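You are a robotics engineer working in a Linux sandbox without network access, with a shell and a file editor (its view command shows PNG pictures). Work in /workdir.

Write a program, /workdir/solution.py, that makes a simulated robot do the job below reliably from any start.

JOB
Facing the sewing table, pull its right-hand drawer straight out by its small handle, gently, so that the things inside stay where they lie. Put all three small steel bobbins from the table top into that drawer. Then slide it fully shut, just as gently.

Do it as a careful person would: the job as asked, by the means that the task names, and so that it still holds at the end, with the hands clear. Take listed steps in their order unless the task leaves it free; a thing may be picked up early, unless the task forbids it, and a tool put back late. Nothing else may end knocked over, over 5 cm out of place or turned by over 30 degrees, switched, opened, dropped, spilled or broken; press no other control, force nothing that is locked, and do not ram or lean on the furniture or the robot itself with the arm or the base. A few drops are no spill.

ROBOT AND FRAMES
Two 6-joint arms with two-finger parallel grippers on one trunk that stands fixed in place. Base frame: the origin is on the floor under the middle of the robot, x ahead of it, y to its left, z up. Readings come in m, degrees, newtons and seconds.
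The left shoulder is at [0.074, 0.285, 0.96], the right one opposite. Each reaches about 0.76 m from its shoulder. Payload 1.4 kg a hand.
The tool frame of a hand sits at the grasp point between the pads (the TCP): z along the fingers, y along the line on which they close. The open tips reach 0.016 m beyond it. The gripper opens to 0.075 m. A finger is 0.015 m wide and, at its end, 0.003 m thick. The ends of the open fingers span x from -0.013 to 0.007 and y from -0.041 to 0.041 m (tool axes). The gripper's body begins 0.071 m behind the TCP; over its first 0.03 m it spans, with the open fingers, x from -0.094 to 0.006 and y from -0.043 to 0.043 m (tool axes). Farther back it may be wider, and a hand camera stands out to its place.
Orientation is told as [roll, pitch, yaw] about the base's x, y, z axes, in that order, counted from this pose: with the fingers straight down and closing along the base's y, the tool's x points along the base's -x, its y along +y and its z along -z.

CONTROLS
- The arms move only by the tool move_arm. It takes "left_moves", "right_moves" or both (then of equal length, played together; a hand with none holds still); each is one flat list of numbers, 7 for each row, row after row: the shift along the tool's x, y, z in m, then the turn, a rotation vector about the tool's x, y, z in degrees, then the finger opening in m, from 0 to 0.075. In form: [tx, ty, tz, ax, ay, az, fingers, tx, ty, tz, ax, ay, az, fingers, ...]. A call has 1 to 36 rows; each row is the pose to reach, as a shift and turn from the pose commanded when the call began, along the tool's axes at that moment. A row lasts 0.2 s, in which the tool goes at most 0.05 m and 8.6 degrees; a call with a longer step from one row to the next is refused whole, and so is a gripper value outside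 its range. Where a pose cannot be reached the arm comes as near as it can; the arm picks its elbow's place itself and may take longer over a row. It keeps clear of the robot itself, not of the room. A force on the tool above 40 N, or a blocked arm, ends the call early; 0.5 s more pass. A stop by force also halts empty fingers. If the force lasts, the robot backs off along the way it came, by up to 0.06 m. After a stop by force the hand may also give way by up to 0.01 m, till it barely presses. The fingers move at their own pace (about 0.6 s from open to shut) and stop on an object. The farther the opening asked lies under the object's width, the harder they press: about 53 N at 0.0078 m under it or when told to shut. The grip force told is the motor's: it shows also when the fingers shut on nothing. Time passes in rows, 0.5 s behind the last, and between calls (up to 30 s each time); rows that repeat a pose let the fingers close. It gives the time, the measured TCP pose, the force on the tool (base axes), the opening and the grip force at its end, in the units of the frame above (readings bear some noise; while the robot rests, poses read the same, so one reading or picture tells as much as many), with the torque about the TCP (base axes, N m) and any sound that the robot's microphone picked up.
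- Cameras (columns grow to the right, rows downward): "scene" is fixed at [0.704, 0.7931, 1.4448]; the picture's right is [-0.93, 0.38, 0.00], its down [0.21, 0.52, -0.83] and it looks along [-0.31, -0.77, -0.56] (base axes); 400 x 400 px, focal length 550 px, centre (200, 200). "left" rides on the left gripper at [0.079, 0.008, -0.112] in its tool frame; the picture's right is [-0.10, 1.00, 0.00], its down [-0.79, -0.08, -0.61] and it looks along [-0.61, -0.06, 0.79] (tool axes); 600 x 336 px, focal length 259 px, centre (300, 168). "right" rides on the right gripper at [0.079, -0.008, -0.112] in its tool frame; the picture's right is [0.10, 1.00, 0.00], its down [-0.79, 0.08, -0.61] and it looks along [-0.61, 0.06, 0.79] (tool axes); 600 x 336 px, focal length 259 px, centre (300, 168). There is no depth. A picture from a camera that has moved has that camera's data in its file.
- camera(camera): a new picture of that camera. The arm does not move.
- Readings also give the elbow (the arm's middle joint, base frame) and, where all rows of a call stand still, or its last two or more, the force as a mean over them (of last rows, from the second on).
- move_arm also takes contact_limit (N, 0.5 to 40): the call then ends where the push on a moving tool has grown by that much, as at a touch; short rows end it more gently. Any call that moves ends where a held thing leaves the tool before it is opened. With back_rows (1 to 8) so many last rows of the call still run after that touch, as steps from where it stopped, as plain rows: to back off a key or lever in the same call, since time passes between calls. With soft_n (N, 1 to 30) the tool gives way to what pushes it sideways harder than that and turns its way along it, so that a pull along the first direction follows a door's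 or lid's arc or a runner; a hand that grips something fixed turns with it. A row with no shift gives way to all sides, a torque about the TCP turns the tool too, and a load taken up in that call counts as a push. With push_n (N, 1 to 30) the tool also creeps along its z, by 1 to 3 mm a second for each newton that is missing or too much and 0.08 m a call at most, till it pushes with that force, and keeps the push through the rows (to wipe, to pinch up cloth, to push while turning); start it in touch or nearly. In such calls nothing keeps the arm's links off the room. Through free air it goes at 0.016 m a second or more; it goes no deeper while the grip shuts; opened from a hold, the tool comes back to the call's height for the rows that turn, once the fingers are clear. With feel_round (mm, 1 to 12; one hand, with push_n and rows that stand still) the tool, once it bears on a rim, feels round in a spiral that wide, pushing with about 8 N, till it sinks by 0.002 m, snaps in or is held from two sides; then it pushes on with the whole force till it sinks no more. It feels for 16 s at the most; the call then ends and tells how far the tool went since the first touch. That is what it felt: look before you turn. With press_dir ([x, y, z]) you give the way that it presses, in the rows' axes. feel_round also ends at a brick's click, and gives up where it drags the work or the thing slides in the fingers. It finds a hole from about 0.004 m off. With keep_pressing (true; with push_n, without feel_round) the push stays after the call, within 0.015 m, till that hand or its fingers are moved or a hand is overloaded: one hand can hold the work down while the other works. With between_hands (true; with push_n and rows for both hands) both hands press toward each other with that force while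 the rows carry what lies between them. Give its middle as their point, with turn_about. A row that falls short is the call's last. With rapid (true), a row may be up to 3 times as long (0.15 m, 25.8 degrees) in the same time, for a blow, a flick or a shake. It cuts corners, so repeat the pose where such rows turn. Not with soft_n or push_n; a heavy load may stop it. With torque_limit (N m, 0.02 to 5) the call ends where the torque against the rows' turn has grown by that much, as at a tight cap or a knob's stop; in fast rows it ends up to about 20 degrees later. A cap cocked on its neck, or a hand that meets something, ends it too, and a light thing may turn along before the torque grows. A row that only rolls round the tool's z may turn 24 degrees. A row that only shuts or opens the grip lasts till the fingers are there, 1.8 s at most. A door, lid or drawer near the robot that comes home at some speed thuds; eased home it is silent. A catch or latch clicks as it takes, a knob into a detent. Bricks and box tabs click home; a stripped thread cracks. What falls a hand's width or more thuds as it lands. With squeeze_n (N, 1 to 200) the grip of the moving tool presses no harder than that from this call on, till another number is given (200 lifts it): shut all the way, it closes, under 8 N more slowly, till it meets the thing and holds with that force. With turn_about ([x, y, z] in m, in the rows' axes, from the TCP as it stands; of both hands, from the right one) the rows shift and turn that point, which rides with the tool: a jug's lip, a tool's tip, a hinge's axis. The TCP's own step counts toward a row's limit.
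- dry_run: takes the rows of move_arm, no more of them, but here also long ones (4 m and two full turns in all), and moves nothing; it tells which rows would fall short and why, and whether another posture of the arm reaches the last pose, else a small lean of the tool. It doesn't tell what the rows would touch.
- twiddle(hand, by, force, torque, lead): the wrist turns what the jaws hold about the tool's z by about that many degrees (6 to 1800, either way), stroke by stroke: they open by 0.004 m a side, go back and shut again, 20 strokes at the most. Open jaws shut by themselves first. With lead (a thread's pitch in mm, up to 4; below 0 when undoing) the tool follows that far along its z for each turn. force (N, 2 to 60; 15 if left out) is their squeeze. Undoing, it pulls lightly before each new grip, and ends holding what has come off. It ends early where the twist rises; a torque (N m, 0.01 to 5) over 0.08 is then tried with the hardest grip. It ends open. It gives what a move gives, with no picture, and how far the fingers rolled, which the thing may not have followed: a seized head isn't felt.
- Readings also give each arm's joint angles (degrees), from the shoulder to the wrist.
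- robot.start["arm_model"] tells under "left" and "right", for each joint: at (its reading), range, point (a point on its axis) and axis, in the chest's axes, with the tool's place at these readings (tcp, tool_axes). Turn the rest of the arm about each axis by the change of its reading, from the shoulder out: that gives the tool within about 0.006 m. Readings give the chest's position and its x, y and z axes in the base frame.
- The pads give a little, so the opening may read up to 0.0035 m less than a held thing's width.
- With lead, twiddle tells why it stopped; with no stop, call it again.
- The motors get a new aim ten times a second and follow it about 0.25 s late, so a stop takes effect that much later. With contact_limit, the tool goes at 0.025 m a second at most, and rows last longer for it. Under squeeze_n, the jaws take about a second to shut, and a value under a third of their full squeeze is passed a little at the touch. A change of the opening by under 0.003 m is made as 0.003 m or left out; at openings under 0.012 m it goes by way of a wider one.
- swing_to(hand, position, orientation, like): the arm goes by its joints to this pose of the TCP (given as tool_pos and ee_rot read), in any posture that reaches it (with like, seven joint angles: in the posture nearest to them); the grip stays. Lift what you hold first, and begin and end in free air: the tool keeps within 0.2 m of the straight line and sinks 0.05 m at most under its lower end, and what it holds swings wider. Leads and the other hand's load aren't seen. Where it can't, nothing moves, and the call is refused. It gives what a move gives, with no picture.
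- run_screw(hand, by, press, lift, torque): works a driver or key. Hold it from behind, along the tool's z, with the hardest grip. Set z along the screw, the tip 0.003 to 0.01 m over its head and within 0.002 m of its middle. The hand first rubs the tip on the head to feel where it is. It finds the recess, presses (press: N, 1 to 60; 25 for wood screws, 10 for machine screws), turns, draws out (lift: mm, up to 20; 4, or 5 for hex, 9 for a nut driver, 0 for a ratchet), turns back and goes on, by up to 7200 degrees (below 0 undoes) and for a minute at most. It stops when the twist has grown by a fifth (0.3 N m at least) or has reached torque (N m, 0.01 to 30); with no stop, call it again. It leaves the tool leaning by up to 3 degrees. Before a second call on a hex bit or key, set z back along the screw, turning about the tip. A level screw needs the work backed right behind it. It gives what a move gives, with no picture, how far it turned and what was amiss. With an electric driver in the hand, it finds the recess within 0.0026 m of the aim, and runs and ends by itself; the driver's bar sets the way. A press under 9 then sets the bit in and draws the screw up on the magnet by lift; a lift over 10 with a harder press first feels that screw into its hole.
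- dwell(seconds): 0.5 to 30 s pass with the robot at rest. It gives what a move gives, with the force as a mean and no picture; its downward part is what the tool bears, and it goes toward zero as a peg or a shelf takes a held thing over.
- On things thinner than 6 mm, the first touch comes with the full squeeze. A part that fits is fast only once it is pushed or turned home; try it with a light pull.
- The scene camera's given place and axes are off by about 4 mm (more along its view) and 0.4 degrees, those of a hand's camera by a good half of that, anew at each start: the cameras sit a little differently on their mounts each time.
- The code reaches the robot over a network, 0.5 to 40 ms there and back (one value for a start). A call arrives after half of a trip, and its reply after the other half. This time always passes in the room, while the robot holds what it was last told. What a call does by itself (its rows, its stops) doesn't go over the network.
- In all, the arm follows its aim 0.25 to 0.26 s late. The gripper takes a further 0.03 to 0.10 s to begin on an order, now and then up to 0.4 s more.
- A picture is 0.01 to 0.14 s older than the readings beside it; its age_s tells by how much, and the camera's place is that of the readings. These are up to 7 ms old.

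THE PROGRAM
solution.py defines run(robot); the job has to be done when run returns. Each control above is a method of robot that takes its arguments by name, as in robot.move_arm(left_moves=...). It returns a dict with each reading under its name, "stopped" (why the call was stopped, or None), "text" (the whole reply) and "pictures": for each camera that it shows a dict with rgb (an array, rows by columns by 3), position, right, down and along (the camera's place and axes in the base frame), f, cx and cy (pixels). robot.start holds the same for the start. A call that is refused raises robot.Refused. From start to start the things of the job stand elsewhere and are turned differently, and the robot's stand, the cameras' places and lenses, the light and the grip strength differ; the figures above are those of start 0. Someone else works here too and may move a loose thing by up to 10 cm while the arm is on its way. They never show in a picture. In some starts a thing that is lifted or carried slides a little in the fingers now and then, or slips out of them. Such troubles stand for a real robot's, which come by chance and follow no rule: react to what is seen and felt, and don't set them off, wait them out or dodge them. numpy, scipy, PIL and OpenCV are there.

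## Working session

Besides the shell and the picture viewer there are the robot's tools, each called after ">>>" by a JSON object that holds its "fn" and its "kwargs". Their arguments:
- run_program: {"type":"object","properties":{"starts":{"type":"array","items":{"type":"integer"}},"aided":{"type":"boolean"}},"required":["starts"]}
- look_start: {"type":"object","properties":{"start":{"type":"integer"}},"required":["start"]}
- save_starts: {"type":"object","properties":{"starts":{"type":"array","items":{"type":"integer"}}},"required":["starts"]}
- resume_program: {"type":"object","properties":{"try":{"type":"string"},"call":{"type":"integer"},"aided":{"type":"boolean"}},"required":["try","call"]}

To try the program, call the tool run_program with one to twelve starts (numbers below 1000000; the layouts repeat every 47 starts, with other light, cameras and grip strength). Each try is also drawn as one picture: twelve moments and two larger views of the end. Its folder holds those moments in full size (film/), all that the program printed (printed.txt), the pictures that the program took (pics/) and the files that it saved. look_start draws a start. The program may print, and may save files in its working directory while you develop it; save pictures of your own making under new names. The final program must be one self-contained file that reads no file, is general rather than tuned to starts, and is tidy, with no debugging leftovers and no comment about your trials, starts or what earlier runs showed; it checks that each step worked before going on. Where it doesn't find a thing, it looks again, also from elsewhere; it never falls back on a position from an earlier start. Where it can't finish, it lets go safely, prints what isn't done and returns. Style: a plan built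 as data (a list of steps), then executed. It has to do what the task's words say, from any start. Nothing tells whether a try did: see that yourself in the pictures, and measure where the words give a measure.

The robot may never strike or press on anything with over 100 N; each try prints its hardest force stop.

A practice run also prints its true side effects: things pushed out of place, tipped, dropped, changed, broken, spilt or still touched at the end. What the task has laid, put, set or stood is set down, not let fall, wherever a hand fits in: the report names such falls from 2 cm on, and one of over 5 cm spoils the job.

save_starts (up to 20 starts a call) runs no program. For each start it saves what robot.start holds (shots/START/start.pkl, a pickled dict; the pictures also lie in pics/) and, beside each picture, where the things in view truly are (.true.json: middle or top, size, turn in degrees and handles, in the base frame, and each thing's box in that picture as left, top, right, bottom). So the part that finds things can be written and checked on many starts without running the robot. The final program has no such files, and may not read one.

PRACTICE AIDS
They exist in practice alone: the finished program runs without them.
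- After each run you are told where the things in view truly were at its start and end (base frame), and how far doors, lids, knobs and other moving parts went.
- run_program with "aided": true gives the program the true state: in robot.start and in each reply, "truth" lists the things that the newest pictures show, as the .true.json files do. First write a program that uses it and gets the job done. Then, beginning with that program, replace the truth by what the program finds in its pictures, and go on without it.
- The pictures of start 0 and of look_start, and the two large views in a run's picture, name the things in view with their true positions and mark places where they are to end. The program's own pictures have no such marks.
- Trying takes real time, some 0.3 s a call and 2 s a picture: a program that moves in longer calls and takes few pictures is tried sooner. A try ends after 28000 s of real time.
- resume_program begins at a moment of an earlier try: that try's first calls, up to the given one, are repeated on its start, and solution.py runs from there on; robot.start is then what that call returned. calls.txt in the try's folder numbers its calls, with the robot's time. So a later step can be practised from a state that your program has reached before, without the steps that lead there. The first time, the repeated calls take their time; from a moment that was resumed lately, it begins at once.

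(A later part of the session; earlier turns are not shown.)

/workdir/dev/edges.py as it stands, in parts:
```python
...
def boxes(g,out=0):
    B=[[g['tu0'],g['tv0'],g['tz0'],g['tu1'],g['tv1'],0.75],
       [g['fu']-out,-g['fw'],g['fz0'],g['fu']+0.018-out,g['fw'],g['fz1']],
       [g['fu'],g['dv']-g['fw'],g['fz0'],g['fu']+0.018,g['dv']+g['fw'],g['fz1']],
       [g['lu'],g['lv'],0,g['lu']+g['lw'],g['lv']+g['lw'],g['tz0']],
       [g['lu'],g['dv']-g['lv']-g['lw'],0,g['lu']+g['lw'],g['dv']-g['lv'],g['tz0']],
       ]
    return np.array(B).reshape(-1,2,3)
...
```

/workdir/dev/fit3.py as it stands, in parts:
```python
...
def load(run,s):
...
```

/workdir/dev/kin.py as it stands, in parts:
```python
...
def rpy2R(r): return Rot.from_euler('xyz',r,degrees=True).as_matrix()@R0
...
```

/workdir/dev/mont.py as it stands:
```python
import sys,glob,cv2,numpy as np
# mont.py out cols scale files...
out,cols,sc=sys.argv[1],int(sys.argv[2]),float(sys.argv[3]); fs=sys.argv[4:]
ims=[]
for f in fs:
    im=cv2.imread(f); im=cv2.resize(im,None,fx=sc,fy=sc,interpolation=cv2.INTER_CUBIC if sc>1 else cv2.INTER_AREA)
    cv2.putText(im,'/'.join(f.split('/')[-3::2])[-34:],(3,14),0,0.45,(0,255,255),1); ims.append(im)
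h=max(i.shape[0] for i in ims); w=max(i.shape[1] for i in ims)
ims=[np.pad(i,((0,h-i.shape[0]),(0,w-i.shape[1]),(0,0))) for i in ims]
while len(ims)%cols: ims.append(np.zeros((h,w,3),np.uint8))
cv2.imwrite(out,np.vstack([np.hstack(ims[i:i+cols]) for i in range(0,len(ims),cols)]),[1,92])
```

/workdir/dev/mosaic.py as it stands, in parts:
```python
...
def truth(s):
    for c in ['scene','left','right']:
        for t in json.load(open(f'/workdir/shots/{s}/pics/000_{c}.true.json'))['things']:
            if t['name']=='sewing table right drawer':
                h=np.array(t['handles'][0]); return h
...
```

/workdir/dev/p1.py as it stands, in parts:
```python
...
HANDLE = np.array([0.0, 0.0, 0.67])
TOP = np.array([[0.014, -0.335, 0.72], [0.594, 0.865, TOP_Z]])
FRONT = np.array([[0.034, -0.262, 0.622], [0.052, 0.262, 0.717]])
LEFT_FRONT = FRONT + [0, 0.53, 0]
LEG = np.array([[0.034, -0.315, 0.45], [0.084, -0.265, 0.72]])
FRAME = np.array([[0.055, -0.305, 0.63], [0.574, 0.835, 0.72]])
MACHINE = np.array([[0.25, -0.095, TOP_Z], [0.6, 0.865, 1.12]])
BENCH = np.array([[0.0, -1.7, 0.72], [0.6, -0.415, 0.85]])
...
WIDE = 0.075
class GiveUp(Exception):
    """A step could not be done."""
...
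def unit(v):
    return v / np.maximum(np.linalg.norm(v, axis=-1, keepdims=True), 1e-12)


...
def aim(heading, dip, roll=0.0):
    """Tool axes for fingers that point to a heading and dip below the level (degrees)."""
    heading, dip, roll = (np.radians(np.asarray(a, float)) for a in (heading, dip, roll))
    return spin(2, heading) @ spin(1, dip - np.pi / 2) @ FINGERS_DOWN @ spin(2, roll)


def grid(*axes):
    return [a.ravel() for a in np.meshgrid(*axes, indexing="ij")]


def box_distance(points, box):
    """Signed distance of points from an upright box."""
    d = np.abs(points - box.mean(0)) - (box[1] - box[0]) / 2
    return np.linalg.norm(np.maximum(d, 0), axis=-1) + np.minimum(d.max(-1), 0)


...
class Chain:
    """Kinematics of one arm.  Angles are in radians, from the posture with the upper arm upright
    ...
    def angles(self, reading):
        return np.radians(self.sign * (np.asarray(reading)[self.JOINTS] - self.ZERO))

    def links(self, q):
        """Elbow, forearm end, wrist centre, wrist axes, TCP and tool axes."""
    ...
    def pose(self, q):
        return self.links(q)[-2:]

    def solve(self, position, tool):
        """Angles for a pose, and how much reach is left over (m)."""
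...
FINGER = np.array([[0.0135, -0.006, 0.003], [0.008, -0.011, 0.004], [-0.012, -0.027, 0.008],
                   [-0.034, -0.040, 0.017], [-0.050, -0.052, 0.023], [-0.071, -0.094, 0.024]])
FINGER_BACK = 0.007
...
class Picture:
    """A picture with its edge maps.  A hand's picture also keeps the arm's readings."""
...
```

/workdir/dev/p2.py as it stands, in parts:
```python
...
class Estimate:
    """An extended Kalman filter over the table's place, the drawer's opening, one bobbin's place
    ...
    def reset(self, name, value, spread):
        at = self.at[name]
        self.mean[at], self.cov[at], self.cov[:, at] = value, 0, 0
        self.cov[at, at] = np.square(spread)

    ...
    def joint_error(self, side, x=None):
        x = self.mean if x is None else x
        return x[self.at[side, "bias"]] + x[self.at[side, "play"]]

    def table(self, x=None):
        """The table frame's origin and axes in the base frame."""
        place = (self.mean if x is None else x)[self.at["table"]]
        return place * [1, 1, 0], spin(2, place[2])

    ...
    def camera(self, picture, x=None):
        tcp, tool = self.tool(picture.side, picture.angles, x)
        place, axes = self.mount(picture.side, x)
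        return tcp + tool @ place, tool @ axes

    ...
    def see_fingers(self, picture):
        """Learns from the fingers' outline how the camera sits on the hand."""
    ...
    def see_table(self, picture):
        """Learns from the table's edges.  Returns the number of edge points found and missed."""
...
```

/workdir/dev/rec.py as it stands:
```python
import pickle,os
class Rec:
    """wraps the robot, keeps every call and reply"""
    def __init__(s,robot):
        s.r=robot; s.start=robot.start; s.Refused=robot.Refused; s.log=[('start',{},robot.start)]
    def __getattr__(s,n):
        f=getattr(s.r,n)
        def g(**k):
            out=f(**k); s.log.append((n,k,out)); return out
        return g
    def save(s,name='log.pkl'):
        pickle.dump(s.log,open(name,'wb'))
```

```bash
cd /workdir && cat > dev/t_lag.py <<'E'
import sys,pickle; sys.path.insert(0,'dev')
exec(open('dev/p1.py').read())
from kin import rpy2R
np.set_printoptions(precision=2,suppress=True,linewidth=170)
for s in (2,3,8):
    log=pickle.load(open(f'runs/006_start{s}/log.pkl','rb')); st=log[0][2]
    ch={k:Chain(st,k) for k in ('left','right')}; last={k:ch[k].angles(st[k+'_joint angles']) for k in ch}
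    if s==2: print(np.degrees(ch['left'].limits),np.degrees(ch['right'].limits), ch['left'].base,ch['right'].base)
    A={k:[] for k in ch};E=[]
    for n,k,o in log[1:]:
        if n!='swing_to': continue
        h=k['hand']; q=ch[h].angles(o[h+'_joint angles']); p,R=ch[h].pose(q)
        E.append(np.r_[(p-o[h+'_tool_pos'])*1000,Rotation.from_matrix(R@rpy2R(o[h+'_ee_rot']).T).as_rotvec(degrees=True)])
        qc,_=ch[h].solve(np.array(k['position']),rpy2R(k['orientation']))
        A[h].append(np.r_[np.degrees(qc-q),np.degrees(qc-last[h])]); last[h]=q
    print('fk err',np.mean(E,0),np.std(E,0))
    for h in A:
        a=np.array(A[h]); 
        for j in range(6):
            print(s,h,j,'up',np.sort(a[a[:,6+j]>2,j]),'down',np.sort(a[a[:,6+j]<-2,j]))
print(log[3][2]['text'])
E
python3 dev/t_lag.py; python3 - <<'E'
import pickle
log=pickle.load(open('/workdir/runs/005_start0/log.pkl','rb'))
for n,k,o in log:
    if n=='move_arm': print(k); print(o['text']); print(o.keys()); break
E
```

```text
[[-173.  -88.  -88. -178.  -88. -118.]
 [ 148.  118.   85.   -2.   88.  118.]] [[-148.  -88.  -88. -178.  -88. -118.]
 [ 173.  118.   85.   -2.   88.  118.]] [0.06 0.3  0.96] [ 0.06 -0.3   0.96]
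fk err [ 0.01  0.17  0.09  0.   -0.01  0.  ] [0.26 0.26 0.28 0.05 0.04 0.05]
2 left 0 up [-0.01  0.04  0.06  0.18  0.21] down [-0.26 -0.18 -0.17 -0.1 ]
2 left 1 up [0.74 0.79 0.9 ] down [-0.79 -0.74 -0.72 -0.68 -0.65 -0.59]
2 left 2 up [0.03 0.19 0.26 0.3  0.48 0.54] down [-0.72 -0.59 -0.48 -0.46]
2 left 3 up [0.27 0.29 0.31 0.4  0.47] down [-0.52 -0.2  -0.04  0.13]
2 left 4 up [0.28 0.43 0.5 ] down [-0.48 -0.42 -0.22 -0.17]
2 left 5 up [0.06 0.13 0.2  0.35] down [-0.42 -0.36 -0.31 -0.28 -0.21  0.04]
2 right 0 up [-0.3  -0.27  0.05  0.05  0.06  0.22  0.22] down [-0.3  -0.29 -0.28 -0.22 -0.22 -0.07  0.86]
2 right 1 up [-0.15  0.6   0.61  0.73  0.87  0.88  0.95] down [-1.44 -1.28 -0.81 -0.77 -0.64 -0.48 -0.35 -0.31 -0.15]
2 right 2 up [0.12 0.25 0.29 0.42 0.57 0.61 0.65 1.01] down [-0.9  -0.89 -0.85 -0.81 -0.64 -0.58 -0.55 -0.51 -0.36]
2 right 3 up [-0.01  0.25  0.42  0.43  0.45  0.48  0.5   0.54  0.69] down [-0.89 -0.65 -0.28 -0.22  0.06  0.09  0.19  0.2 ]
2 right 4 up [-0.13  0.08  0.09  0.17  0.22  0.4   0.41] down [-0.59 -0.45 -0.33 -0.31 -0.31 -0.3  -0.25]
2 right 5 up [0.15 0.17 0.18 0.19 0.26 0.28 0.31 0.36 0.4  0.42 0.52] down [-0.45 -0.42 -0.41 -0.32 -0.19 -0.17]
fk err [-0.14 -0.04  0.    0.   -0.02 -0.  ] [0.25 0.23 0.28 0.04 0.06 0.05]
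3 left 0 up [-0.07  0.07  0.11  0.13  0.19] down [-0.16 -0.1   0.07  0.14  0.25]
3 left 1 up [0.43 0.6  0.75 0.96] down [-0.88 -0.84 -0.56 -0.33]
3 left 2 up [0.08 0.19 0.29 0.38 0.44 0.56] down [-0.88 -0.59]
3 left 3 up [0.36 0.38 0.64] down [-0.69 -0.64 -0.37 -0.35 -0.23 -0.11  0.16]
3 left 4 up [0.01 0.18 0.83] down [-0.51 -0.44 -0.38 -0.36]
3 left 5 up [0.1  0.16 0.21 0.4 ] down [-0.42 -0.33 -0.32 -0.24 -0.12 -0.03]
3 right 0 up [-0.84 -0.04 -0.02  0.08  0.21  0.23  0.26  0.27] down [-0.23 -0.2  -0.16 -0.11 -0.1  -0.08 -0.07 -0.04]
3 right 1 up [-0.42  0.54  0.64  0.71  0.74  0.74  0.78  0.88  0.89] down [-1.05 -0.95 -0.88 -0.87 -0.59 -0.58 -0.39  0.05  0.08]
3 right 2 up [-0.08  0.2   0.31  0.37  0.37  0.55  0.64  0.8 ] down [-0.82 -0.8  -0.77 -0.75 -0.62 -0.58 -0.48 -0.44 -0.21 -0.14]
3 right 3 up [0.06 0.06 0.21 0.21 0.26 0.37 0.38 0.39 0.42 0.61] down [-0.46 -0.43 -0.23 -0.17 -0.17 -0.15 -0.04  0.3 ]
3 right 4 up [0.08 0.19 0.21 0.21 0.28 0.3  0.34 0.49] down [-0.59 -0.51 -0.46 -0.38 -0.36 -0.19 -0.12]
3 right 5 up [0.06 0.1  0.11 0.22 0.23 0.24 0.4 ] down [-0.41 -0.24 -0.18 -0.16 -0.13  0.01  0.02]
fk err [-0.04 -0.01 -0.02  0.01  0.01 -0.01] [0.25 0.23 0.3  0.04 0.07 0.05]
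8 left 0 up [0.04 0.16 0.23 0.3  0.33] down [-0.25 -0.23 -0.08 -0.06  0.43]
8 left 1 up [0.49 0.56 0.64 0.64] down [-0.95 -0.82 -0.79 -0.77 -0.56 -0.55]
8 left 2 up [0.23 0.42 0.5  0.52 0.56 0.61] down [-0.56 -0.43 -0.09]
8 left 3 up [-0.04 -0.    0.18  0.26  0.52] down [-0.42 -0.35 -0.23  0.11]
8 left 4 up [0.08 0.11 0.17 0.22 0.41] down [-0.33 -0.24 -0.22 -0.1 ]
8 left 5 up [0.2  0.22 0.45 0.59] down [-0.38 -0.37 -0.23 -0.2  -0.09 -0.06]
8 right 0 up [-0.24 -0.09  0.05  0.08  0.12  0.17  0.25  0.31  0.33] down [-0.26 -0.18 -0.18 -0.09 -0.02 -0.02]
8 right 1 up [0.17 0.27 0.37 0.47 0.52 0.64 0.65 0.72 0.8  0.85 0.87 0.99] down [-0.94 -0.9  -0.7  -0.25 -0.24  0.22]
8 right 2 up [0.21 0.29 0.41 0.46 0.48 0.68 0.74] down [-0.97 -0.81 -0.77 -0.73 -0.62 -0.48 -0.44 -0.35 -0.3  -0.29]
8 right 3 up [0.04 0.09 0.25 0.29 0.34 0.44 0.55] down [-0.61 -0.54 -0.37 -0.36 -0.24 -0.22 -0.18 -0.14 -0.11  0.3 ]
8 right 4 up [0.17 0.3  0.31 0.49 0.51] down [-0.56 -0.5  -0.48 -0.47 -0.36 -0.2  -0.06]
8 right 5 up [0.14 0.14 0.18 0.26 0.27 0.3  0.32] down [-0.45 -0.36 -0.3  -0.24 -0.23 -0.21 -0.19 -0.16 -0.02  0.01]
time: 3.3
left_tool_pos: [0.3036, 0.3202, 0.9986]
left_ee_rot: [0.3, -0.3, 0.1]
left_contact_force: [3.1, 0.0, 0.3]
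left_ft_torque: [0.02, -0.04, 0.05]
left_grip_width: 0.0751
left_gripper_force: 0.1
left_joint angles: [-3.8, 3.3, 0.0, 96.9, 79.5, 90.3, -3.7]
left_elbow: [0.095, 0.3021, 1.2239]
right_tool_pos: [0.4213, -0.2369, 0.9201]
right_ee_rot: [-4.7, -17.9, 24.8]
right_contact_force: [1.6, 0.1, 2.1]
right_ft_torque: [-0.05, 0.08, -0.06]
right_grip_width: 0.0751
right_gripper_force: 0.1
right_joint angles: [11.6, 14.3, 0.0, 101.9, 45.4, 90.5, -12.5]
right_elbow: [0.1431, -0.283, 1.2161]
chest position: [-0.0001, -0.0, 0.96]
chest axes: [[1.0, 0.0, 0.0], [0.0, 1.0, 0.0], [0.0, 0.0, 1.0]]
{'left_moves': [0, 0, -0.01, 0, 0, 0, 0.04, 0, 0, -0.02, 0, 0, 0, 0.04]}
time: 11.4
left_tool_pos: [0.3917, 0.157, 0.9613]
left_ee_rot: [-0.2, -29.4, -44.8]
left_contact_force: [-0.5, -1.1, -2.6]
left_ft_torque: [0.05, -0.05, 0.04]
left_grip_width: 0.04
left_gripper_force: 0.1
left_joint angles: [20.4, 3.8, 0.0, 106.7, 42.4, 78.1, -21.6]
left_elbow: [0.0949, 0.2868, 1.223]
right_tool_pos: [0.3593, -0.2789, 1.0501]
right_ee_rot: [0.0, -10.1, 0.2]
right_contact_force: [-1.9, -0.2, -1.6]
right_ft_torque: [0.02, -0.04, 0.01]
right_grip_width: 0.075
right_gripper_force: 0.0
right_joint angles: [3.8, 8.8, 0.0, 78.1, 83.1, 90.6, 3.5]
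right_elbow: [0.1198, -0.2961, 1.2211]
left joints allow a turn about the tool's z of: [100.0, -150.0]
chest position: [-0.0001, -0.0001, 0.96]
chest axes: [[1.0, 0.0, 0.0], [0.0, 1.0, 0.0], [0.0, 0.0, 1.0]]
dict_keys(['stopped', 'text', 'time', 'left_tool_pos', 'left_ee_rot', 'left_contact_force', 'left_ft_torque', 'left_grip_width', 'left_gripper_force', 'left_joint angles', 'left_elbow', 'right_tool_pos', 'right_ee_rot', 'right_contact_force', 'right_ft_torque', 'right_grip_width', 'right_gripper_force', 'right_joint angles', 'right_elbow', "left joints allow a turn about the tool's z of", 'chest position', 'chest axes', 'truth', 'pictures'])
```

```bash
cd /workdir && cat > dev/p3.py <<'E'

# ---------------------------------------------------------------- clearance

def hand_balls(opening):
    """Balls (x, y, z, radius in the tool frame) that cover the fingers and the rest of a hand."""
    fingers = []
    for z in (0.0135, 0.008, 0.0, -0.01, -0.022, -0.035, -0.048, -0.06):
        edge, thick = (np.interp(-z, -FINGER[:, 0], FINGER[:, k]) for k in (1, 2))
        for side in (-1, 1):
            middle, radius = side * (opening + thick) / 2, thick / 2
            fingers += [(x, middle, z, radius) for x in np.linspace(edge + radius, FINGER_BACK - radius, 3)]
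    body = [(x, y, -0.084, 0.013) for x, y in zip(*grid([-0.081, -0.056, -0.031, -0.006], [-0.047, -0.024, 0, 0.024, 0.047]))]
    body += [(-0.044, 0, z, 0.034) for z in (-0.11, -0.14)]
    body += [(x, 0, -0.121, 0.012) for x in (0.0, 0.025, 0.05)]
    body += [(0.086, y, -0.121, 0.016) for y in (-0.008, 0.008)]
    return np.array(fingers), np.array(body)


def furniture(opened):
    """Boxes that the arms keep clear of, with the drawer pulled out so far."""
    drawer = np.array([FRONT[0] - opened * U, [FRAME[0, 0], *FRONT[1, 1:]]])
    return [TOP, FRAME, LEG, LEFT_FRONT, MACHINE, BENCH + [[0, 0, 0], [0, 0, 0.03]], drawer]


def handle_boxes(opened):
    bar = np.array([[-0.005, -0.055, -0.005], [0.005, 0.055, 0.005]])
    post = np.array([[0, -0.005, -0.005], [0.034, 0.005, 0.005]])
    return [box + HANDLE - opened * U for box in (bar, post + 0.05 * V, post - 0.05 * V)]


# ---------------------------------------------------------------- moving

class Arm:
    """Moves one arm by true poses in the table's frame."""

    LAG = np.radians([0.2, 0.7, 0.55, 0.4, 0.35, 0.3])

    def __init__(self, robot, side, estimate):
        self.robot, self.side, self.estimate, self.chain = robot, side, estimate, estimate.chains[side]
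        self.reply, self.opening = robot.start, WIDE
        self.command = self.angles

    def read(self, name):
        return self.reply[f"{self.side}_{name}"]

    @property
    def angles(self):
        return self.chain.angles(self.read("joint angles"))

    def pose(self, q=None):
        return self.estimate.tool(self.side, self.angles if q is None else q)

    def solve(self, position, tool):
        """Motor angles for true poses, and whether the arm reaches them."""
        origin, axes = self.estimate.table()
        q, spare = self.chain.solve(origin + position @ axes.T, axes @ tool)
        q = q - self.estimate.joint_error(self.side)
        bend = np.degrees(q[..., 2] + np.pi / 2 - self.chain.KINK)
        return q, (spare > 0.0005) & (bend > 8) & (self.chain.room(q) > 3)

    def gaps(self, q, opening, boxes):
        """How far the fingers, and how far the rest of the arm, stay from the boxes."""
        origin, axes = self.estimate.table()
        elbow, end, wrist, _, tcp, tool = self.chain.links(q + self.estimate.joint_error(self.side))
        fingers, body = hand_balls(opening)
        hand = tcp[..., None, :] + np.vstack([fingers, body])[:, :3] @ np.swapaxes(tool, -1, -2)
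        limbs = np.stack([wrist, end, (end + elbow) / 2, elbow], -2)
        centres = (np.concatenate([hand, limbs], -2) - origin) @ axes
        radii = np.concatenate([fingers[:, 3], body[:, 3], [0.055, 0.05, 0.045, 0.05]])
        gaps = np.min([box_distance(centres, box) for box in boxes], 0) - radii
        return gaps[..., :len(fingers)].min(-1), gaps[..., len(fingers):].min(-1)

    def play(self, path, opening=None, ease=True, **options):
        """Plays motor angles, one set a row.  The commands lead the joints by their usual lag."""
        self.opening = self.opening if opening is None else opening
        lead, commands = self.command - self.angles, []
        for before, q in zip([self.angles, *path], path):
            if ease:
                lead = np.clip(lead + 8 * (q - before), -self.LAG, self.LAG)
            commands.append(q + lead)
        for first in range(0, len(commands), 36):
            part = np.array(commands[first:first + 36])
            (tcp, tool), (places, tools) = self.chain.pose(self.command), self.chain.pose(part)
            turns = Rotation.from_matrix(tool.T @ tools).as_rotvec(degrees=True)
            rows = np.column_stack([(places - tcp) @ tool, turns, np.full(len(part), self.opening)])
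            self.reply = self.robot.move_arm(**{self.side + "_moves": rows.ravel().tolist()}, **options)
            self.command = self.angles if self.reply["stopped"] else part[-1]
            if self.reply["stopped"]:
                return False
        return True

    def pace(self, path, speed):
        """Rows along a dense path of motor angles, starting and ending softly (speed in m/s)."""
        places, tools = self.chain.pose(path)
        turns = Rotation.from_matrix(np.swapaxes(tools[:-1], 1, 2) @ tools[1:]).magnitude()
        steps = np.maximum(np.linalg.norm(np.diff(places, axis=0), axis=1), 0.33 * turns)
        way = np.concatenate([[0], np.cumsum(steps + 1e-9)])
        count = int(np.ceil(way[-1] / (0.2 * speed))) + 3
        rate = np.minimum(np.minimum(np.arange(count) + 1, count - np.arange(count)), 4)
        done = way[-1] * np.cumsum(rate) / rate.sum()
        return np.transpose([np.interp(done, way, joint) for joint in path.T])

    def line(self, start, goal):
        """Motor angles along the straight line between two true poses."""
        share = np.linspace(0, 1, 30)[:, None]
        turn = Rotation.from_matrix(start[1].T @ goal[1]).as_rotvec()
        return self.solve(start[0] + share * (goal[0] - start[0]), start[1] @ Rotation.from_rotvec(share * turn).as_matrix())

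    def slide(self, position, tool=None, speed=0.08, **options):
        here = self.pose()
        path, _ = self.line(here, (position, here[1] if tool is None else tool))
        return self.play(self.pace(path, speed), **options)

    def grip(self, opening, **options):
        self.play([self.angles] * 2, opening, ease=False, **options)
        return self.read("grip_width")

    def photograph(self):
        picture = self.robot.camera(camera=self.side)["pictures"][self.side]
        return Picture(picture, self.side, self.angles, self.read("grip_width"))
E
cat > dev/t_handle.py <<'E'
import sys,time,pickle; sys.path.insert(0,'dev')
exec(open('dev/p1.py').read()+open('dev/p2.py').read()+open('dev/p3.py').read())
from mosaic import truth
np.set_printoptions(precision=3,suppress=True,linewidth=150)
class R: pass
def handle_grasps(arm,pull=0.25):
    heading,dip,flip,along=grid(np.arange(-30,61,5.),np.arange(0,56,5.),[-1,1],[-0.02,0,0.02])
    z=aim(heading,dip)[...,2]; y=flip[:,None]*unit(np.cross(z,V)); tool=np.stack([np.cross(y,z),y,z],-1)
    pos=HANDLE+along[:,None]*V-tool@[-0.003,0,0.002]
    q,ok=arm.solve(pos,tool)
    spare=arm.chain.solve(*arm.chain.pose(q))[1]
    room=arm.chain.room(q)
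    for out in (0.1,0.2,pull+0.03):
        q2,ok2=arm.solve(pos-out*U,tool); ok&=ok2; room=np.minimum(room,arm.chain.room(q2))
    ok&=arm.solve(pos-pull*U-0.05*z,tool)[1]
    idx=np.nonzero(ok)[0]
    if not len(idx): return None
    f,b=arm.gaps(q[idx],0.036,furniture(0)+handle_boxes(0)[1:])
    score=np.minimum(f,0.012)/0.012+np.minimum(b,0.025)/0.025+np.minimum(spare[idx],0.02)/0.02+np.minimum(room[idx],15)/15-0.2*(heading[idx]/45)**2-0.1*((dip[idx]-25)/25)**2-5*np.abs(along[idx])
    k=score.argmax(); i=idx[k]
    return dict(score=score[k].round(2),h=heading[i],dip=dip[i],flip=flip[i],along=along[i],f=f[k].round(3),b=b[k].round(3),spare=spare[i].round(3),room=room[i].round(0),q=np.degrees(q[i]).round(0))
if __name__=='__main__':
  seen=set()
  for s in range(47):
    H=truth(s)
    if tuple(H.round(2)) in seen: continue
    seen.add(tuple(H.round(2)))
    d=pickle.load(open(f'shots/{s}/start.pkl','rb')); r=R(); r.start=d
    ch={k:Chain(d,k) for k in ('left','right')}; e=Estimate(d,ch); e.reset('table',[H[0],H[1],-np.pi/4],[.01,.01,.01])
    print(s,H)
    for side in ch:
        g=handle_grasps(Arm(r,side,e)); print('  ',side,g and {k:(v if k=='q' else float(v)) for k,v in g.items()})
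E
python3 dev/t_handle.py
```

```text
0 [ 0.64  -0.064  0.67 ]
   left {'score': 3.89, 'h': 10.0, 'dip': 35.0, 'flip': -1.0, 'along': 0.0, 'f': 0.011, 'b': 0.044, 'spare': 0.021, 'room': 17.0, 'q': array([ -27.,   91.,  -44., -102.,   -6.,   80.])}
   right {'score': 3.83, 'h': 40.0, 'dip': 15.0, 'flip': -1.0, 'along': 0.0, 'f': 0.013, 'b': 0.042, 'spare': 0.042, 'room': 20.0, 'q': array([  34.,   94.,  -30., -135.,  -38.,   66.])}
1 [0.711 0.077 0.67 ]
   left {'score': 3.93, 'h': 20.0, 'dip': 25.0, 'flip': -1.0, 'along': 0.0, 'f': 0.012, 'b': 0.054, 'spare': 0.022, 'room': 16.0, 'q': array([ -13.,   95.,  -43., -117.,  -11.,   76.])}
   right None
2 [0.64  0.007 0.67 ]
   left {'score': 4.0, 'h': 0.0, 'dip': 25.0, 'flip': -1.0, 'along': 0.0, 'f': 0.014, 'b': 0.059, 'spare': 0.04, 'room': 16.0, 'q': array([ -17.,   91.,  -31., -122.,  -25.,   77.])}
   right {'score': 3.53, 'h': 50.0, 'dip': 20.0, 'flip': -1.0, 'along': -0.02, 'f': 0.011, 'b': 0.027, 'spare': 0.046, 'room': 18.0, 'q': array([  38.,   90.,  -27., -129.,  -31.,   55.])}
4 [ 0.676 -0.029  0.67 ]
   left {'score': 3.66, 'h': 5.0, 'dip': 35.0, 'flip': 1.0, 'along': -0.02, 'f': 0.012, 'b': 0.04, 'spare': 0.024, 'room': 12.0, 'q': array([ -31.,   91.,  -41., -104.,   -7.,  -98.])}
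   right {'score': 3.67, 'h': 45.0, 'dip': 15.0, 'flip': -1.0, 'along': -0.02, 'f': 0.012, 'b': 0.034, 'spare': 0.025, 'room': 15.0, 'q': array([  34.,   98.,  -40., -130.,  -33.,   66.])}
11 [ 0.711 -0.064  0.67 ]
   left None
   right {'score': 3.64, 'h': 50.0, 'dip': 15.0, 'flip': -1.0, 'along': -0.02, 'f': 0.012, 'b': 0.029, 'spare': 0.023, 'room': 19.0, 'q': array([  28.,   99.,  -42., -131.,  -22.,   67.])}
14 [ 0.605 -0.099  0.67 ]
   left {'score': 3.98, 'h': 0.0, 'dip': 35.0, 'flip': -1.0, 'along': 0.0, 'f': 0.012, 'b': 0.045, 'spare': 0.024, 'room': 16.0, 'q': array([ -30.,   91.,  -41., -103.,  -12.,   81.])}
   right {'score': 3.9, 'h': 30.0, 'dip': 20.0, 'flip': -1.0, 'along': 0.0, 'f': 0.012, 'b': 0.054, 'spare': 0.066, 'room': 20.0, 'q': array([  35.,   86.,  -17., -129.,  -46.,   57.])}
15 [ 0.64  -0.135  0.67 ]
   left None
   right {'score': 3.93, 'h': 25.0, 'dip': 20.0, 'flip': -1.0, 'along': 0.0, 'f': 0.012, 'b': 0.058, 'spare': 0.045, 'room': 20.0, 'q': array([  30.,   90.,  -28., -123.,  -46.,   59.])}
41 [ 0.676 -0.099  0.67 ]
   left None
   right {'score': 3.86, 'h': 35.0, 'dip': 15.0, 'flip': -1.0, 'along': 0.0, 'f': 0.013, 'b': 0.051, 'spare': 0.02, 'room': 18.0, 'q': array([  30.,  100.,  -44., -127.,  -38.,   67.])}
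```

```bash
cd /workdir && cat >> dev/p3.py <<'E'

    def travel(self, goal, boxes, opening=None, speed=0.2):
        """Goes to these motor angles by the shortest way that keeps clear of the boxes."""
        widest = max(self.opening, opening or 0)

        def detours(q):
            place, tool = self.pose(q)
            shifts = [0.05 * Z, 0.12 * Z, -0.06 * tool[:, 2], 0.1 * Z - 0.08 * tool[:, 2], 0.2 * Z - 0.1 * tool[:, 2]]
            vias, reached = self.solve(place + shifts, tool)
            return [[]] + [[via] for via in vias[reached]]

        ways = [[self.angles, *first, *middle, *last, goal] for middle in ([], [self.home])
                for first in detours(self.angles) for last in detours(goal)]
        ways.sort(key=lambda way: np.linalg.norm(np.diff(way, axis=0), axis=1).sum() + 0.02 * len(way))
        best = (-np.inf, None)
        for way in ways:
            path = np.vstack([np.linspace(a, b, 15) for a, b in zip(way, way[1:])])
            gaps = np.minimum(*self.gaps(path, widest, boxes))
            places = self.chain.pose(path)[0]
            from_ends = np.linalg.norm(places - places[[0, -1], None], axis=-1)
            wanted = np.minimum(0.03, (gaps[[0, -1], None] + 0.2 * from_ends).min(0) - 0.003)
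            best = max(best, ((gaps - wanted).min(), path), key=lambda pair: pair[0])
            if best[0] >= 0:
                break
        if best[0] < -0.015:
            raise GiveUp(f"the {self.side} arm has no clear way")
        return self.play(self.pace(best[1], speed), opening)
E
sed -i 's/^        self.command = self.angles$/        self.command = self.angles\n        self.home = np.radians([0, 0, 0, -100, 0, 0])/' dev/p3.py
cat > solution.py <<'E'
import sys; sys.path.insert(0,'/workdir/dev')
exec(''.join(open(f'/workdir/dev/p{k}.py').read() for k in (1,2,3)))
from rec import Rec
np.set_printoptions(precision=4,suppress=True,linewidth=170)
def handle_grasps(arm,pull=0.25):
    heading,dip,flip,along=grid(np.arange(-30,61,5.),np.arange(0,56,5.),[-1,1],[-0.02,0,0.02])
    z=aim(heading,dip)[...,2]; y=flip[:,None]*unit(np.cross(z,V)); tool=np.stack([np.cross(y,z),y,z],-1)
    pos=HANDLE+along[:,None]*V-tool@[-0.003,0,0.002]
    q,ok=arm.solve(pos,tool)
    spare=arm.chain.solve(*arm.chain.pose(q))[1]
    room=arm.chain.room(q)
    for out in (0.1,0.2,pull+0.03):
        q2,ok2=arm.solve(pos-out*U,tool); ok&=ok2; room=np.minimum(room,arm.chain.room(q2))
    idx=np.nonzero(ok)[0]
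    if not len(idx): return -9,None,None
    f,b=arm.gaps(q[idx],0.036,furniture(0)+handle_boxes(0)[1:])
    score=np.minimum(f,0.012)/0.012+np.minimum(b,0.025)/0.025+np.minimum(spare[idx],0.02)/0.02+np.minimum(room[idx],15)/15-0.2*(heading[idx]/45)**2-0.1*((dip[idx]-25)/25)**2-5*np.abs(along[idx])
    k=score.argmax(); i=idx[k]
    return score[k],pos[i],tool[i]
def run(robot):
    r=Rec(robot)
    try: go(r)
    finally: r.save()
def go(r):
    H=[np.array(t['handles'][0]) for t in r.start['truth'] if t['name'].startswith('sewing table right')][0]
    ch={k:Chain(r.start,k) for k in ('left','right')}; e=Estimate(r.start,ch); e.reset('table',[H[0],H[1],-np.pi/4],[.002,.002,.002])
    arms={k:Arm(r,k,e) for k in ch}
    for k,a in arms.items():
        p=Picture(r.start['pictures'][k],k,a.angles,WIDE); print(e.see_fingers(p),e.see_table(p))
    def look(a):
        p=a.photograph(); print('look',a.side,e.see_table(p),a.pose()[0],np.degrees(e.joint_error(a.side)).round(1),e['drawer'])
    for a in arms.values(): a.travel(a.home,furniture(0)); look(a)
    G={k:handle_grasps(a) for k,a in arms.items()}; side=max(G,key=lambda k:G[k][0]); _,pos,tool=G[side]; a=arms[side]
    a.travel(a.solve(pos-0.09*tool[:,2],tool)[0],furniture(0)+handle_boxes(0)); look(a)
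    a.slide(pos-0.035*tool[:,2],tool,opening=0.036); look(a)
    a.slide(pos,tool,0.05); look(a); print(pos)
    print(a.grip(0.0)); print(a.reply['text'])
    def rep(n):
        o,ax=e.table(); print(n,a.reply['stopped'],'pos',a.pose()[0]-pos,'cmd',a.pose(a.command)[0]-pos,'F',(np.array(a.read('contact_force'))@ax).round(1),'w',a.read('grip_width'),[l for l in a.reply['text'].split('\n') if not l.startswith(('left','right','chest'))])
    rep('grip')
    p0,t0=a.pose()
    for d in list(np.arange(0.004,0.04,0.004))+list(np.arange(0.05,0.26,0.02)):
        path,_=a.line((p0+(0 if d==0.004 else -last)*U,t0),(p0-d*U,t0)); last=d
        a.command=a.command; qs=a.pace(path,0.03)
        lead=a.command-a.angles; a.play(qs-qs[0]*0+(a.angles-path[0]),ease=False); rep(f'{d:.3f}')
    e.reset('drawer',[(p0-a.pose()[0])[0]],[0.005]); look(a)
    a.slide(a.pose()[0],speed=0.02); rep('relax')
    a.grip(0.036); rep('open')
    op=e['drawer'][0]
    a.slide(a.pose()[0]-0.05*tool[:,2]); look(a)
    a.travel(a.home,furniture(op)+handle_boxes(op),WIDE); look(a)
    a=arms['right']
    for p,h,d in [((-0.1,-0.15,0.95),45,80),((-0.08,-0.05,0.9),60,75),((-0.05,-0.1,0.83),60,80),((-0.1,-0.12,0.8),90,80),((-0.1,0.0,0.85),90,70),((-0.08,-0.1,0.85),20,80)]:
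        q,ok=a.solve(np.array(p),aim(h,d))
        if ok: a.travel(q,furniture(op)); look(a)
    r.camera(camera='scene')
    print(a.reply['truth'])
E
```

```text
(no output)
```

>>> {"fn": "run_program", "kwargs": {"starts": [0], "aided": true}}

```text
start 0: the program ran to its end; ended at 79 s after 47 calls; force stops 0; side effects: none; picture: runs/007_start0/film.png
truly, at the start (base frame, m): sewing table right drawer middle [0.787, -0.211, 0.651], slid to 0.0 (shut 0.0, open 0.34); bobbin middle [0.595, -0.233, 0.757], turned -63.0 degrees; bobbin middle [0.604, -0.454, 0.757], turned -154.0 degrees; bobbin middle [0.539, -0.235, 0.757], turned -110.0 degrees; rough stone middle [0.364, -0.512, 0.865], turned 116.0 degrees; rough stone middle [0.406, -0.557, 0.864], turned -103.0 degrees; rough stone middle [0.31, -0.566, 0.863], turned 160.0 degrees; stone tray middle [0.332, -0.587, 0.862], turned -135.0 degrees; rough stone middle [0.353, -0.608, 0.864], turned 169.0 degrees
truly, at the end (base frame, m): sewing table right drawer middle [0.621, -0.045, 0.651], slid to 0.2351 (shut 0.0, open 0.34); bobbin middle [0.595, -0.233, 0.757], turned -63.0 degrees; sewing table right drawer inside top [0.659, -0.083, 0.636], turned -135.0 degrees; bobbin middle [0.604, -0.454, 0.757], turned -154.0 degrees; bobbin middle [0.539, -0.235, 0.757], turned -110.0 degrees; yellow cloth square middle [0.518, -0.101, 0.637], its own corners [[0.525, 0.017, 0.637], [0.404, -0.097, 0.637], [0.509, -0.214, 0.637], [0.631, -0.1, 0.637]], 100% lying open; green patch middle [0.778, -0.117, 0.751], its own corners [[0.782, -0.01, 0.751], [0.675, -0.111, 0.751], [0.773, -0.22, 0.751], [0.881, -0.119, 0.751]], 100% lying open; purple cloth square middle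 [0.674, 0.055, 0.637], its own corners [[0.681, 0.172, 0.637], [0.559, 0.058, 0.637], [0.665, -0.058, 0.637], [0.787, 0.056, 0.637]], 100% lying open; orange cloth square middle [0.653, -0.235, 0.637], its own corners [[0.66, -0.117, 0.637], [0.538, -0.232, 0.637], [0.644, -0.348, 0.637], [0.766, -0.234, 0.637]], 100% lying open; pink cloth square middle [0.808, -0.08, 0.637], its own corners [[0.815, 0.038, 0.637], [0.693, -0.076, 0.637], [0.799, -0.193, 0.637], [0.921, -0.078, 0.637]], 100% lying open; pin cushion middle [0.672, -0.431, 0.77]; striped patch middle [0.934, 0.038, 0.751], its own corners [[0.938, 0.146, 0.751], [0.83, 0.044, 0.751], [0.929, -0.065, 0.751], [1.036, 0.036, 0.751]], 100% lying open
truly, parts that move: sewing table right drawer slides from 0 (shut) to 340 (open) mm: 0 at the start, 0 to 235.1 on the way, 235.1 at the end; sewing machine power switch slides from 0 (shut) to 12 (open) mm: -0 at the start, -0 to -0 on the way, -0 at the end; sewing machine hand wheel turns from 0 (shut) to 360 (open) degrees: -0 at the start, -0 to -0 on the way, -0 at the end
': 0, 'foot_top_z': [0.75, 0.764]}, {'name': 'sewing table right drawer inside', 'top': [0.659, -0.083, 0.636], 'size': [0.477, 0.396], 'yaw': -135.0}, {'name': 'bobbin', 'centre': [0.604, -0.454, 0.757], 'size': [0.022, 0.022, 0.014], 'yaw': -154.0, 'tilt': 0, 'foot_top_z': [0.75, 0.764]}, {'name': 'bobbin', 'centre': [0.539, -0.235, 0.757], 'size': [0.022, 0.022, 0.014], 'yaw': -110.0, 'tilt': 0, 'foot_top_z': [0.75, 0.764]}, {'name': 'yellow cloth square', 'centre': [0.518, -0.101, 0.637], 'corners': [[0.509, -0.214, 0.637], [0.631, -0.1, 0.637], [0.525, 0.017, 0.637], [0.404, -0.097, 0.637]], 'top_z': 0.637, 'own_corners': [[0.525, 0.017, 0.637], [0.404, -0.097, 0.637], [0.509, -0.214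, 0.637], [0.631, -0.1, 0.637]], 'lies_open': 1.0}, {'name': 'green patch', 'centre': [0.778, -0.117, 0.751], 'corners': [[0.773, -0.22, 0.751], [0.881, -0.119, 0.751], [0.782, -0.01, 0.751], [0.675, -0.111, 0.751]], 'top_z': 0.752, 'own_corners': [[0.782, -0.01, 0.751], [0.675, -0.111, 0.751], [0.773, -0.22, 0.751], [0.881, -0.119, 0.751]], 'lies_open': 1.0}, {'name': 'purple cloth square', 'centre': [0.674, 0.055, 0.637], 'corners': [[0.665, -0.058, 0.637], [0.787, 0.056, 0.637], [0.681, 0.172, 0.637], [0.559, 0.058, 0.637]], 'top_z': 0.637, 'own_corners': [[0.681, 0.172, 0.637], [0.559, 0.058, 0.637], [0.665, -0.058, 0.637], [0.787, 0.056, 0.637]], 'lies_open': 1.0}, {'name': 'orange cloth square', 'centre': [0.653, -0.235, 0.637], 'corners': [[0.644, -0.348, 0.637], [0.766, -0.234, 0.637], [0.66, -0.117, 0.637], [0.538, -0.232, 0.637]], 'top_z': 0.637, 'own_corners': [[0.66, -0.117, 0.637], [0.538, -0.232, 0.637], [0.644, -0.348, 0.637], [0.766, -0.234, 0.637]], 'lies_open': 1.0}, {'name': 'pink cloth square', 'centre': [0.808, -0.08, 0.637], 'corners': [[0.799, -0.193, 0.637], [0.921, -0.078, 0.637], [0.815, 0.038, 0.637], [0.693, -0.076, 0.637]], 'top_z': 0.637, 'own_corners': [[0.815, 0.038, 0.637], [0.693, -0.076, 0.637], [0.799, -0.193, 0.637], [0.921, -0.078, 0.637]], 'lies_open': 1.0}, {'name': 'pin cushion', 'centre': [0.672, -0.431, 0.77], 'corners': [[0.631, -0.428, 0.77], [0.669, -0.472, 0.77], [0.713, -0.434, 0.77], [0.675, -0.39, 0.77]], 'top_z': 0.79}, {'name': 'striped patch', 'centre': [0.934, 0.038, 0.751], 'corners': [[0.929, -0.065, 0.751], [1.036, 0.036, 0.751], [0.938, 0.146, 0.751], [0.83, 0.044, 0.751]], 'top_z': 0.752, 'own_corners': [[0.938, 0.146, 0.751], [0.83, 0.044, 0.751], [0.929, -0.065, 0.751], [1.036, 0.036, 0.751]], 'lies_open': 1.0}]
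```

```bash
cd /workdir && cut -c1-260 runs/007_start0/printed.txt | head -80; python3 dev/mont.py dev/a.jpg 3 0.8 $(ls runs/007_start0/pics/*.png | tail -n +4)
```

```text
0.8235294117647058 (46, 48)
0.8088235294117647 (31, 87)
look left (0, 0) [-0.309   0.1982  1.2925] [-1.  -1.2 -0.4 -1.1  1.1 -1.6] [-0.0007]
look right (0, 0) [ 0.1178 -0.2184  1.279 ] [0. 0. 0. 0. 0. 0.] [-0.0007]
look left (34, 15) [-0.0827 -0.0074  0.7181] [ 0.  -1.5  0.9 -1.5  1.1 -2.6] [-0.0019]
look left (42, 32) [-0.0316 -0.0051  0.6891] [ 0.3 -1.4  0.6 -0.7  1.  -2.9] [-0.0023]
look left (41, 17) [-0.0031 -0.0003  0.6686] [ 0.4 -1.  -0.1  0.1  0.7 -3.3] [-0.002]
[-0.0013 -0.0033  0.6709]
0.0099
time: 21.9
left_tool_pos: [0.6355, -0.0697, 0.664]
left_ee_rot: [-54.9, -1.1, 52.8]
left_contact_force: [0.0, 0.5, 0.7]
left_mean force: [0.76, 0.4, 0.49]
left_ft_torque: [-0.12, 0.07, -0.02]
left_grip_width: 0.0099
left_gripper_force: 53.2
left_joint angles: [27.3, 93.9, 0.0, 43.4, -11.8, 82.5, 83.3]
left_elbow: [0.3119, 0.1699, 0.942]
right_tool_pos: [0.569, -0.3022, 1.2792]
right_ee_rot: [-179.9, -80.4, 179.5]
right_contact_force: [2.8, 0.7, 1.3]
right_mean force: [2.37, 0.58, 1.17]
right_ft_torque: [0.02, 0.06, 0.01]
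right_grip_width: 0.075
right_gripper_force: 0.1
right_joint angles: [-0.2, -0.2, 0.0, 90.5, -9.9, 90.2, 0.0]
right_elbow: [0.0789, -0.3002, 1.2241]
left joints allow a turn about the tool's z of: [200.0, -30.0]
chest position: [-0.0001, -0.0001, 0.96]
chest axes: [[1.0, 0.0, 0.0], [0.0, 1.0, 0.0], [0.0, 0.0, 1.0]]
grip None pos [0.0019 0.0016 0.0021] cmd [-0.003  -0.0021 -0.0078] F [-0.4  0.4  0.7] w 0.0099 ['time: 21.9']
0.004 None pos [0.0028 0.0017 0.0032] cmd [-0.0069 -0.0021 -0.0078] F [15.6  4.6 -2.6] w 0.0099 ['time: 23.2']
0.008 None pos [-0.0001  0.0017  0.0025] cmd [-0.0109 -0.0021 -0.0077] F [18.7  5.  -5.4] w 0.0099 ['time: 24.5']
0.012 None pos [-0.0042  0.0022  0.0018] cmd [-0.0149 -0.0021 -0.0077] F [16.8  3.7 -3.2] w 0.0099 ['time: 25.8']
0.016 None pos [-0.0079  0.0025  0.0014] cmd [-0.0189 -0.0021 -0.0077] F [16.   4.5 -2. ] w 0.0099 ['time: 27.1']
0.020 None pos [-0.0106  0.0019  0.0021] cmd [-0.0229 -0.0021 -0.0077] F [16.   4.  -2.8] w 0.0099 ['time: 28.4']
0.024 None pos [-0.0151  0.002   0.002 ] cmd [-0.0269 -0.0021 -0.0076] F [15.6  3.6 -2.8] w 0.0099 ['time: 29.8']
0.028 None pos [-0.0185  0.0024  0.001 ] cmd [-0.0309 -0.0021 -0.0076] F [16.9  3.8 -3. ] w 0.0099 ['time: 31.1']
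0.032 None pos [-0.0218  0.0022  0.0015] cmd [-0.0349 -0.0021 -0.0076] F [20.9  3.9 -6.1] w 0.0099 ['time: 32.4']
0.036 None pos [-0.0271  0.0019 -0.    ] cmd [-0.0388 -0.0021 -0.0075] F [11.   1.5 -0.5] w 0.0099 ['time: 33.7']
0.050 None pos [-0.0393  0.0017  0.0013] cmd [-0.0528 -0.0021 -0.0075] F [17.8  5.1 -5.1] w 0.0099 ['time: 35.4']
0.070 None pos [-0.059   0.0016 -0.    ] cmd [-0.0728 -0.002  -0.0073] F [16.   3.1 -3.3] w 0.0099 ['time: 37.3']
0.090 None pos [-0.0783  0.0009 -0.0002] cmd [-0.0927 -0.002  -0.0072] F [16.3  2.3 -3.5] w 0.0099 ['time: 39.2']
0.110 None pos [-0.0976  0.0007 -0.0003] cmd [-0.1127 -0.002  -0.007 ] F [14.4  1.6 -4. ] w 0.0099 ['time: 41.1']
0.130 None pos [-0.1181  0.     -0.0013] cmd [-0.1326 -0.002  -0.0069] F [14.1  1.  -4.1] w 0.0099 ['time: 43.0']
0.150 None pos [-0.1382 -0.     -0.0016] cmd [-0.1526 -0.002  -0.0067] F [14.4  2.6 -4.2] w 0.0099 ['time: 44.9']
0.170 None pos [-0.1574 -0.     -0.0021] cmd [-0.1725 -0.002  -0.0066] F [14.3 -0.3 -3.3] w 0.0099 ['time: 46.9']
0.190 None pos [-0.1769 -0.0015 -0.0028] cmd [-0.1925 -0.0021 -0.0064] F [14.6 -0.1 -4.9] w 0.0099 ['time: 48.8']
0.210 None pos [-0.1976 -0.0017 -0.0034] cmd [-0.2124 -0.0021 -0.0062] F [14.9 -0.9 -4.2] w 0.0099 ['time: 50.7']
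0.230 None pos [-0.2175 -0.002  -0.0041] cmd [-0.2324 -0.0021 -0.0061] F [13.2 -0.4 -2.9] w 0.0099 ['time: 52.6']
0.250 None pos [-0.2368 -0.0023 -0.004 ] cmd [-0.2523 -0.0022 -0.0059] F [13.7 -1.  -5.4] w 0.0099 ['time: 54.5']
look left (58, 23) [-0.2343 -0.0056  0.6752] [ 0.2 -1.4  0.4 -2.   0.5 -2.7] [0.2286]
relax None pos [-0.2311 -0.0028  0.0046] cmd [-0.2345 -0.0023  0.0069] F [ 6.4  2.3 -0.9] w 0.0099 ['time: 56.5']
open None pos [-0.2358 -0.0055  0.004 ] cmd [-0.2345 -0.0023  0.0069] F [ 1.1 -0.5 -3.4] w 0.0359 ['time: 57.6']
look left (39, 55) [-0.2813 -0.0188  0.6998] [ 0.1 -1.3  0.4 -1.8  0.6 -2.8] [0.2286]
look left (0, 0) [-0.3194  0.2025  1.2964] [ 0.1 -1.3  0.5 -1.6  0.7 -2.8] [0.2286]
look right (56, 22) [-0.0939 -0.1459  0.9483] [ 0.3  0.1  0.2 -1.2 -2.5 -1.5] [0.2295]
look right (18, 32) [-0.051  -0.0962  0.8324] [ 0.3  0.1  0.2 -1.1 -2.4 -1.4] [0.2295]
look right (8, 25) [-0.1001 -0.1211  0.7972] [ 0.3  0.1  0.2 -1.1 -2.4 -1.4] [0.2295]
look right (28, 56) [-0.0806 -0.0992  0.8502] [ 0.3  0.1  0.2 -1.1 -2.4 -1.4] [0.2295]
[{'name': 'sewing table right drawer', 'centre': [0.621, -0.045, 0.651], 'handles': [[0.474, 0.102, 0.67]], 'moves': 'slides', 'axis': [-0.71, 0.71, 0.0], 'now': 0.2351, 'shut_open': [0.0, 0.34]}, {'name': 'bobbin', 'centre': [0.595, -0.233, 0.757], 'size': [0
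```

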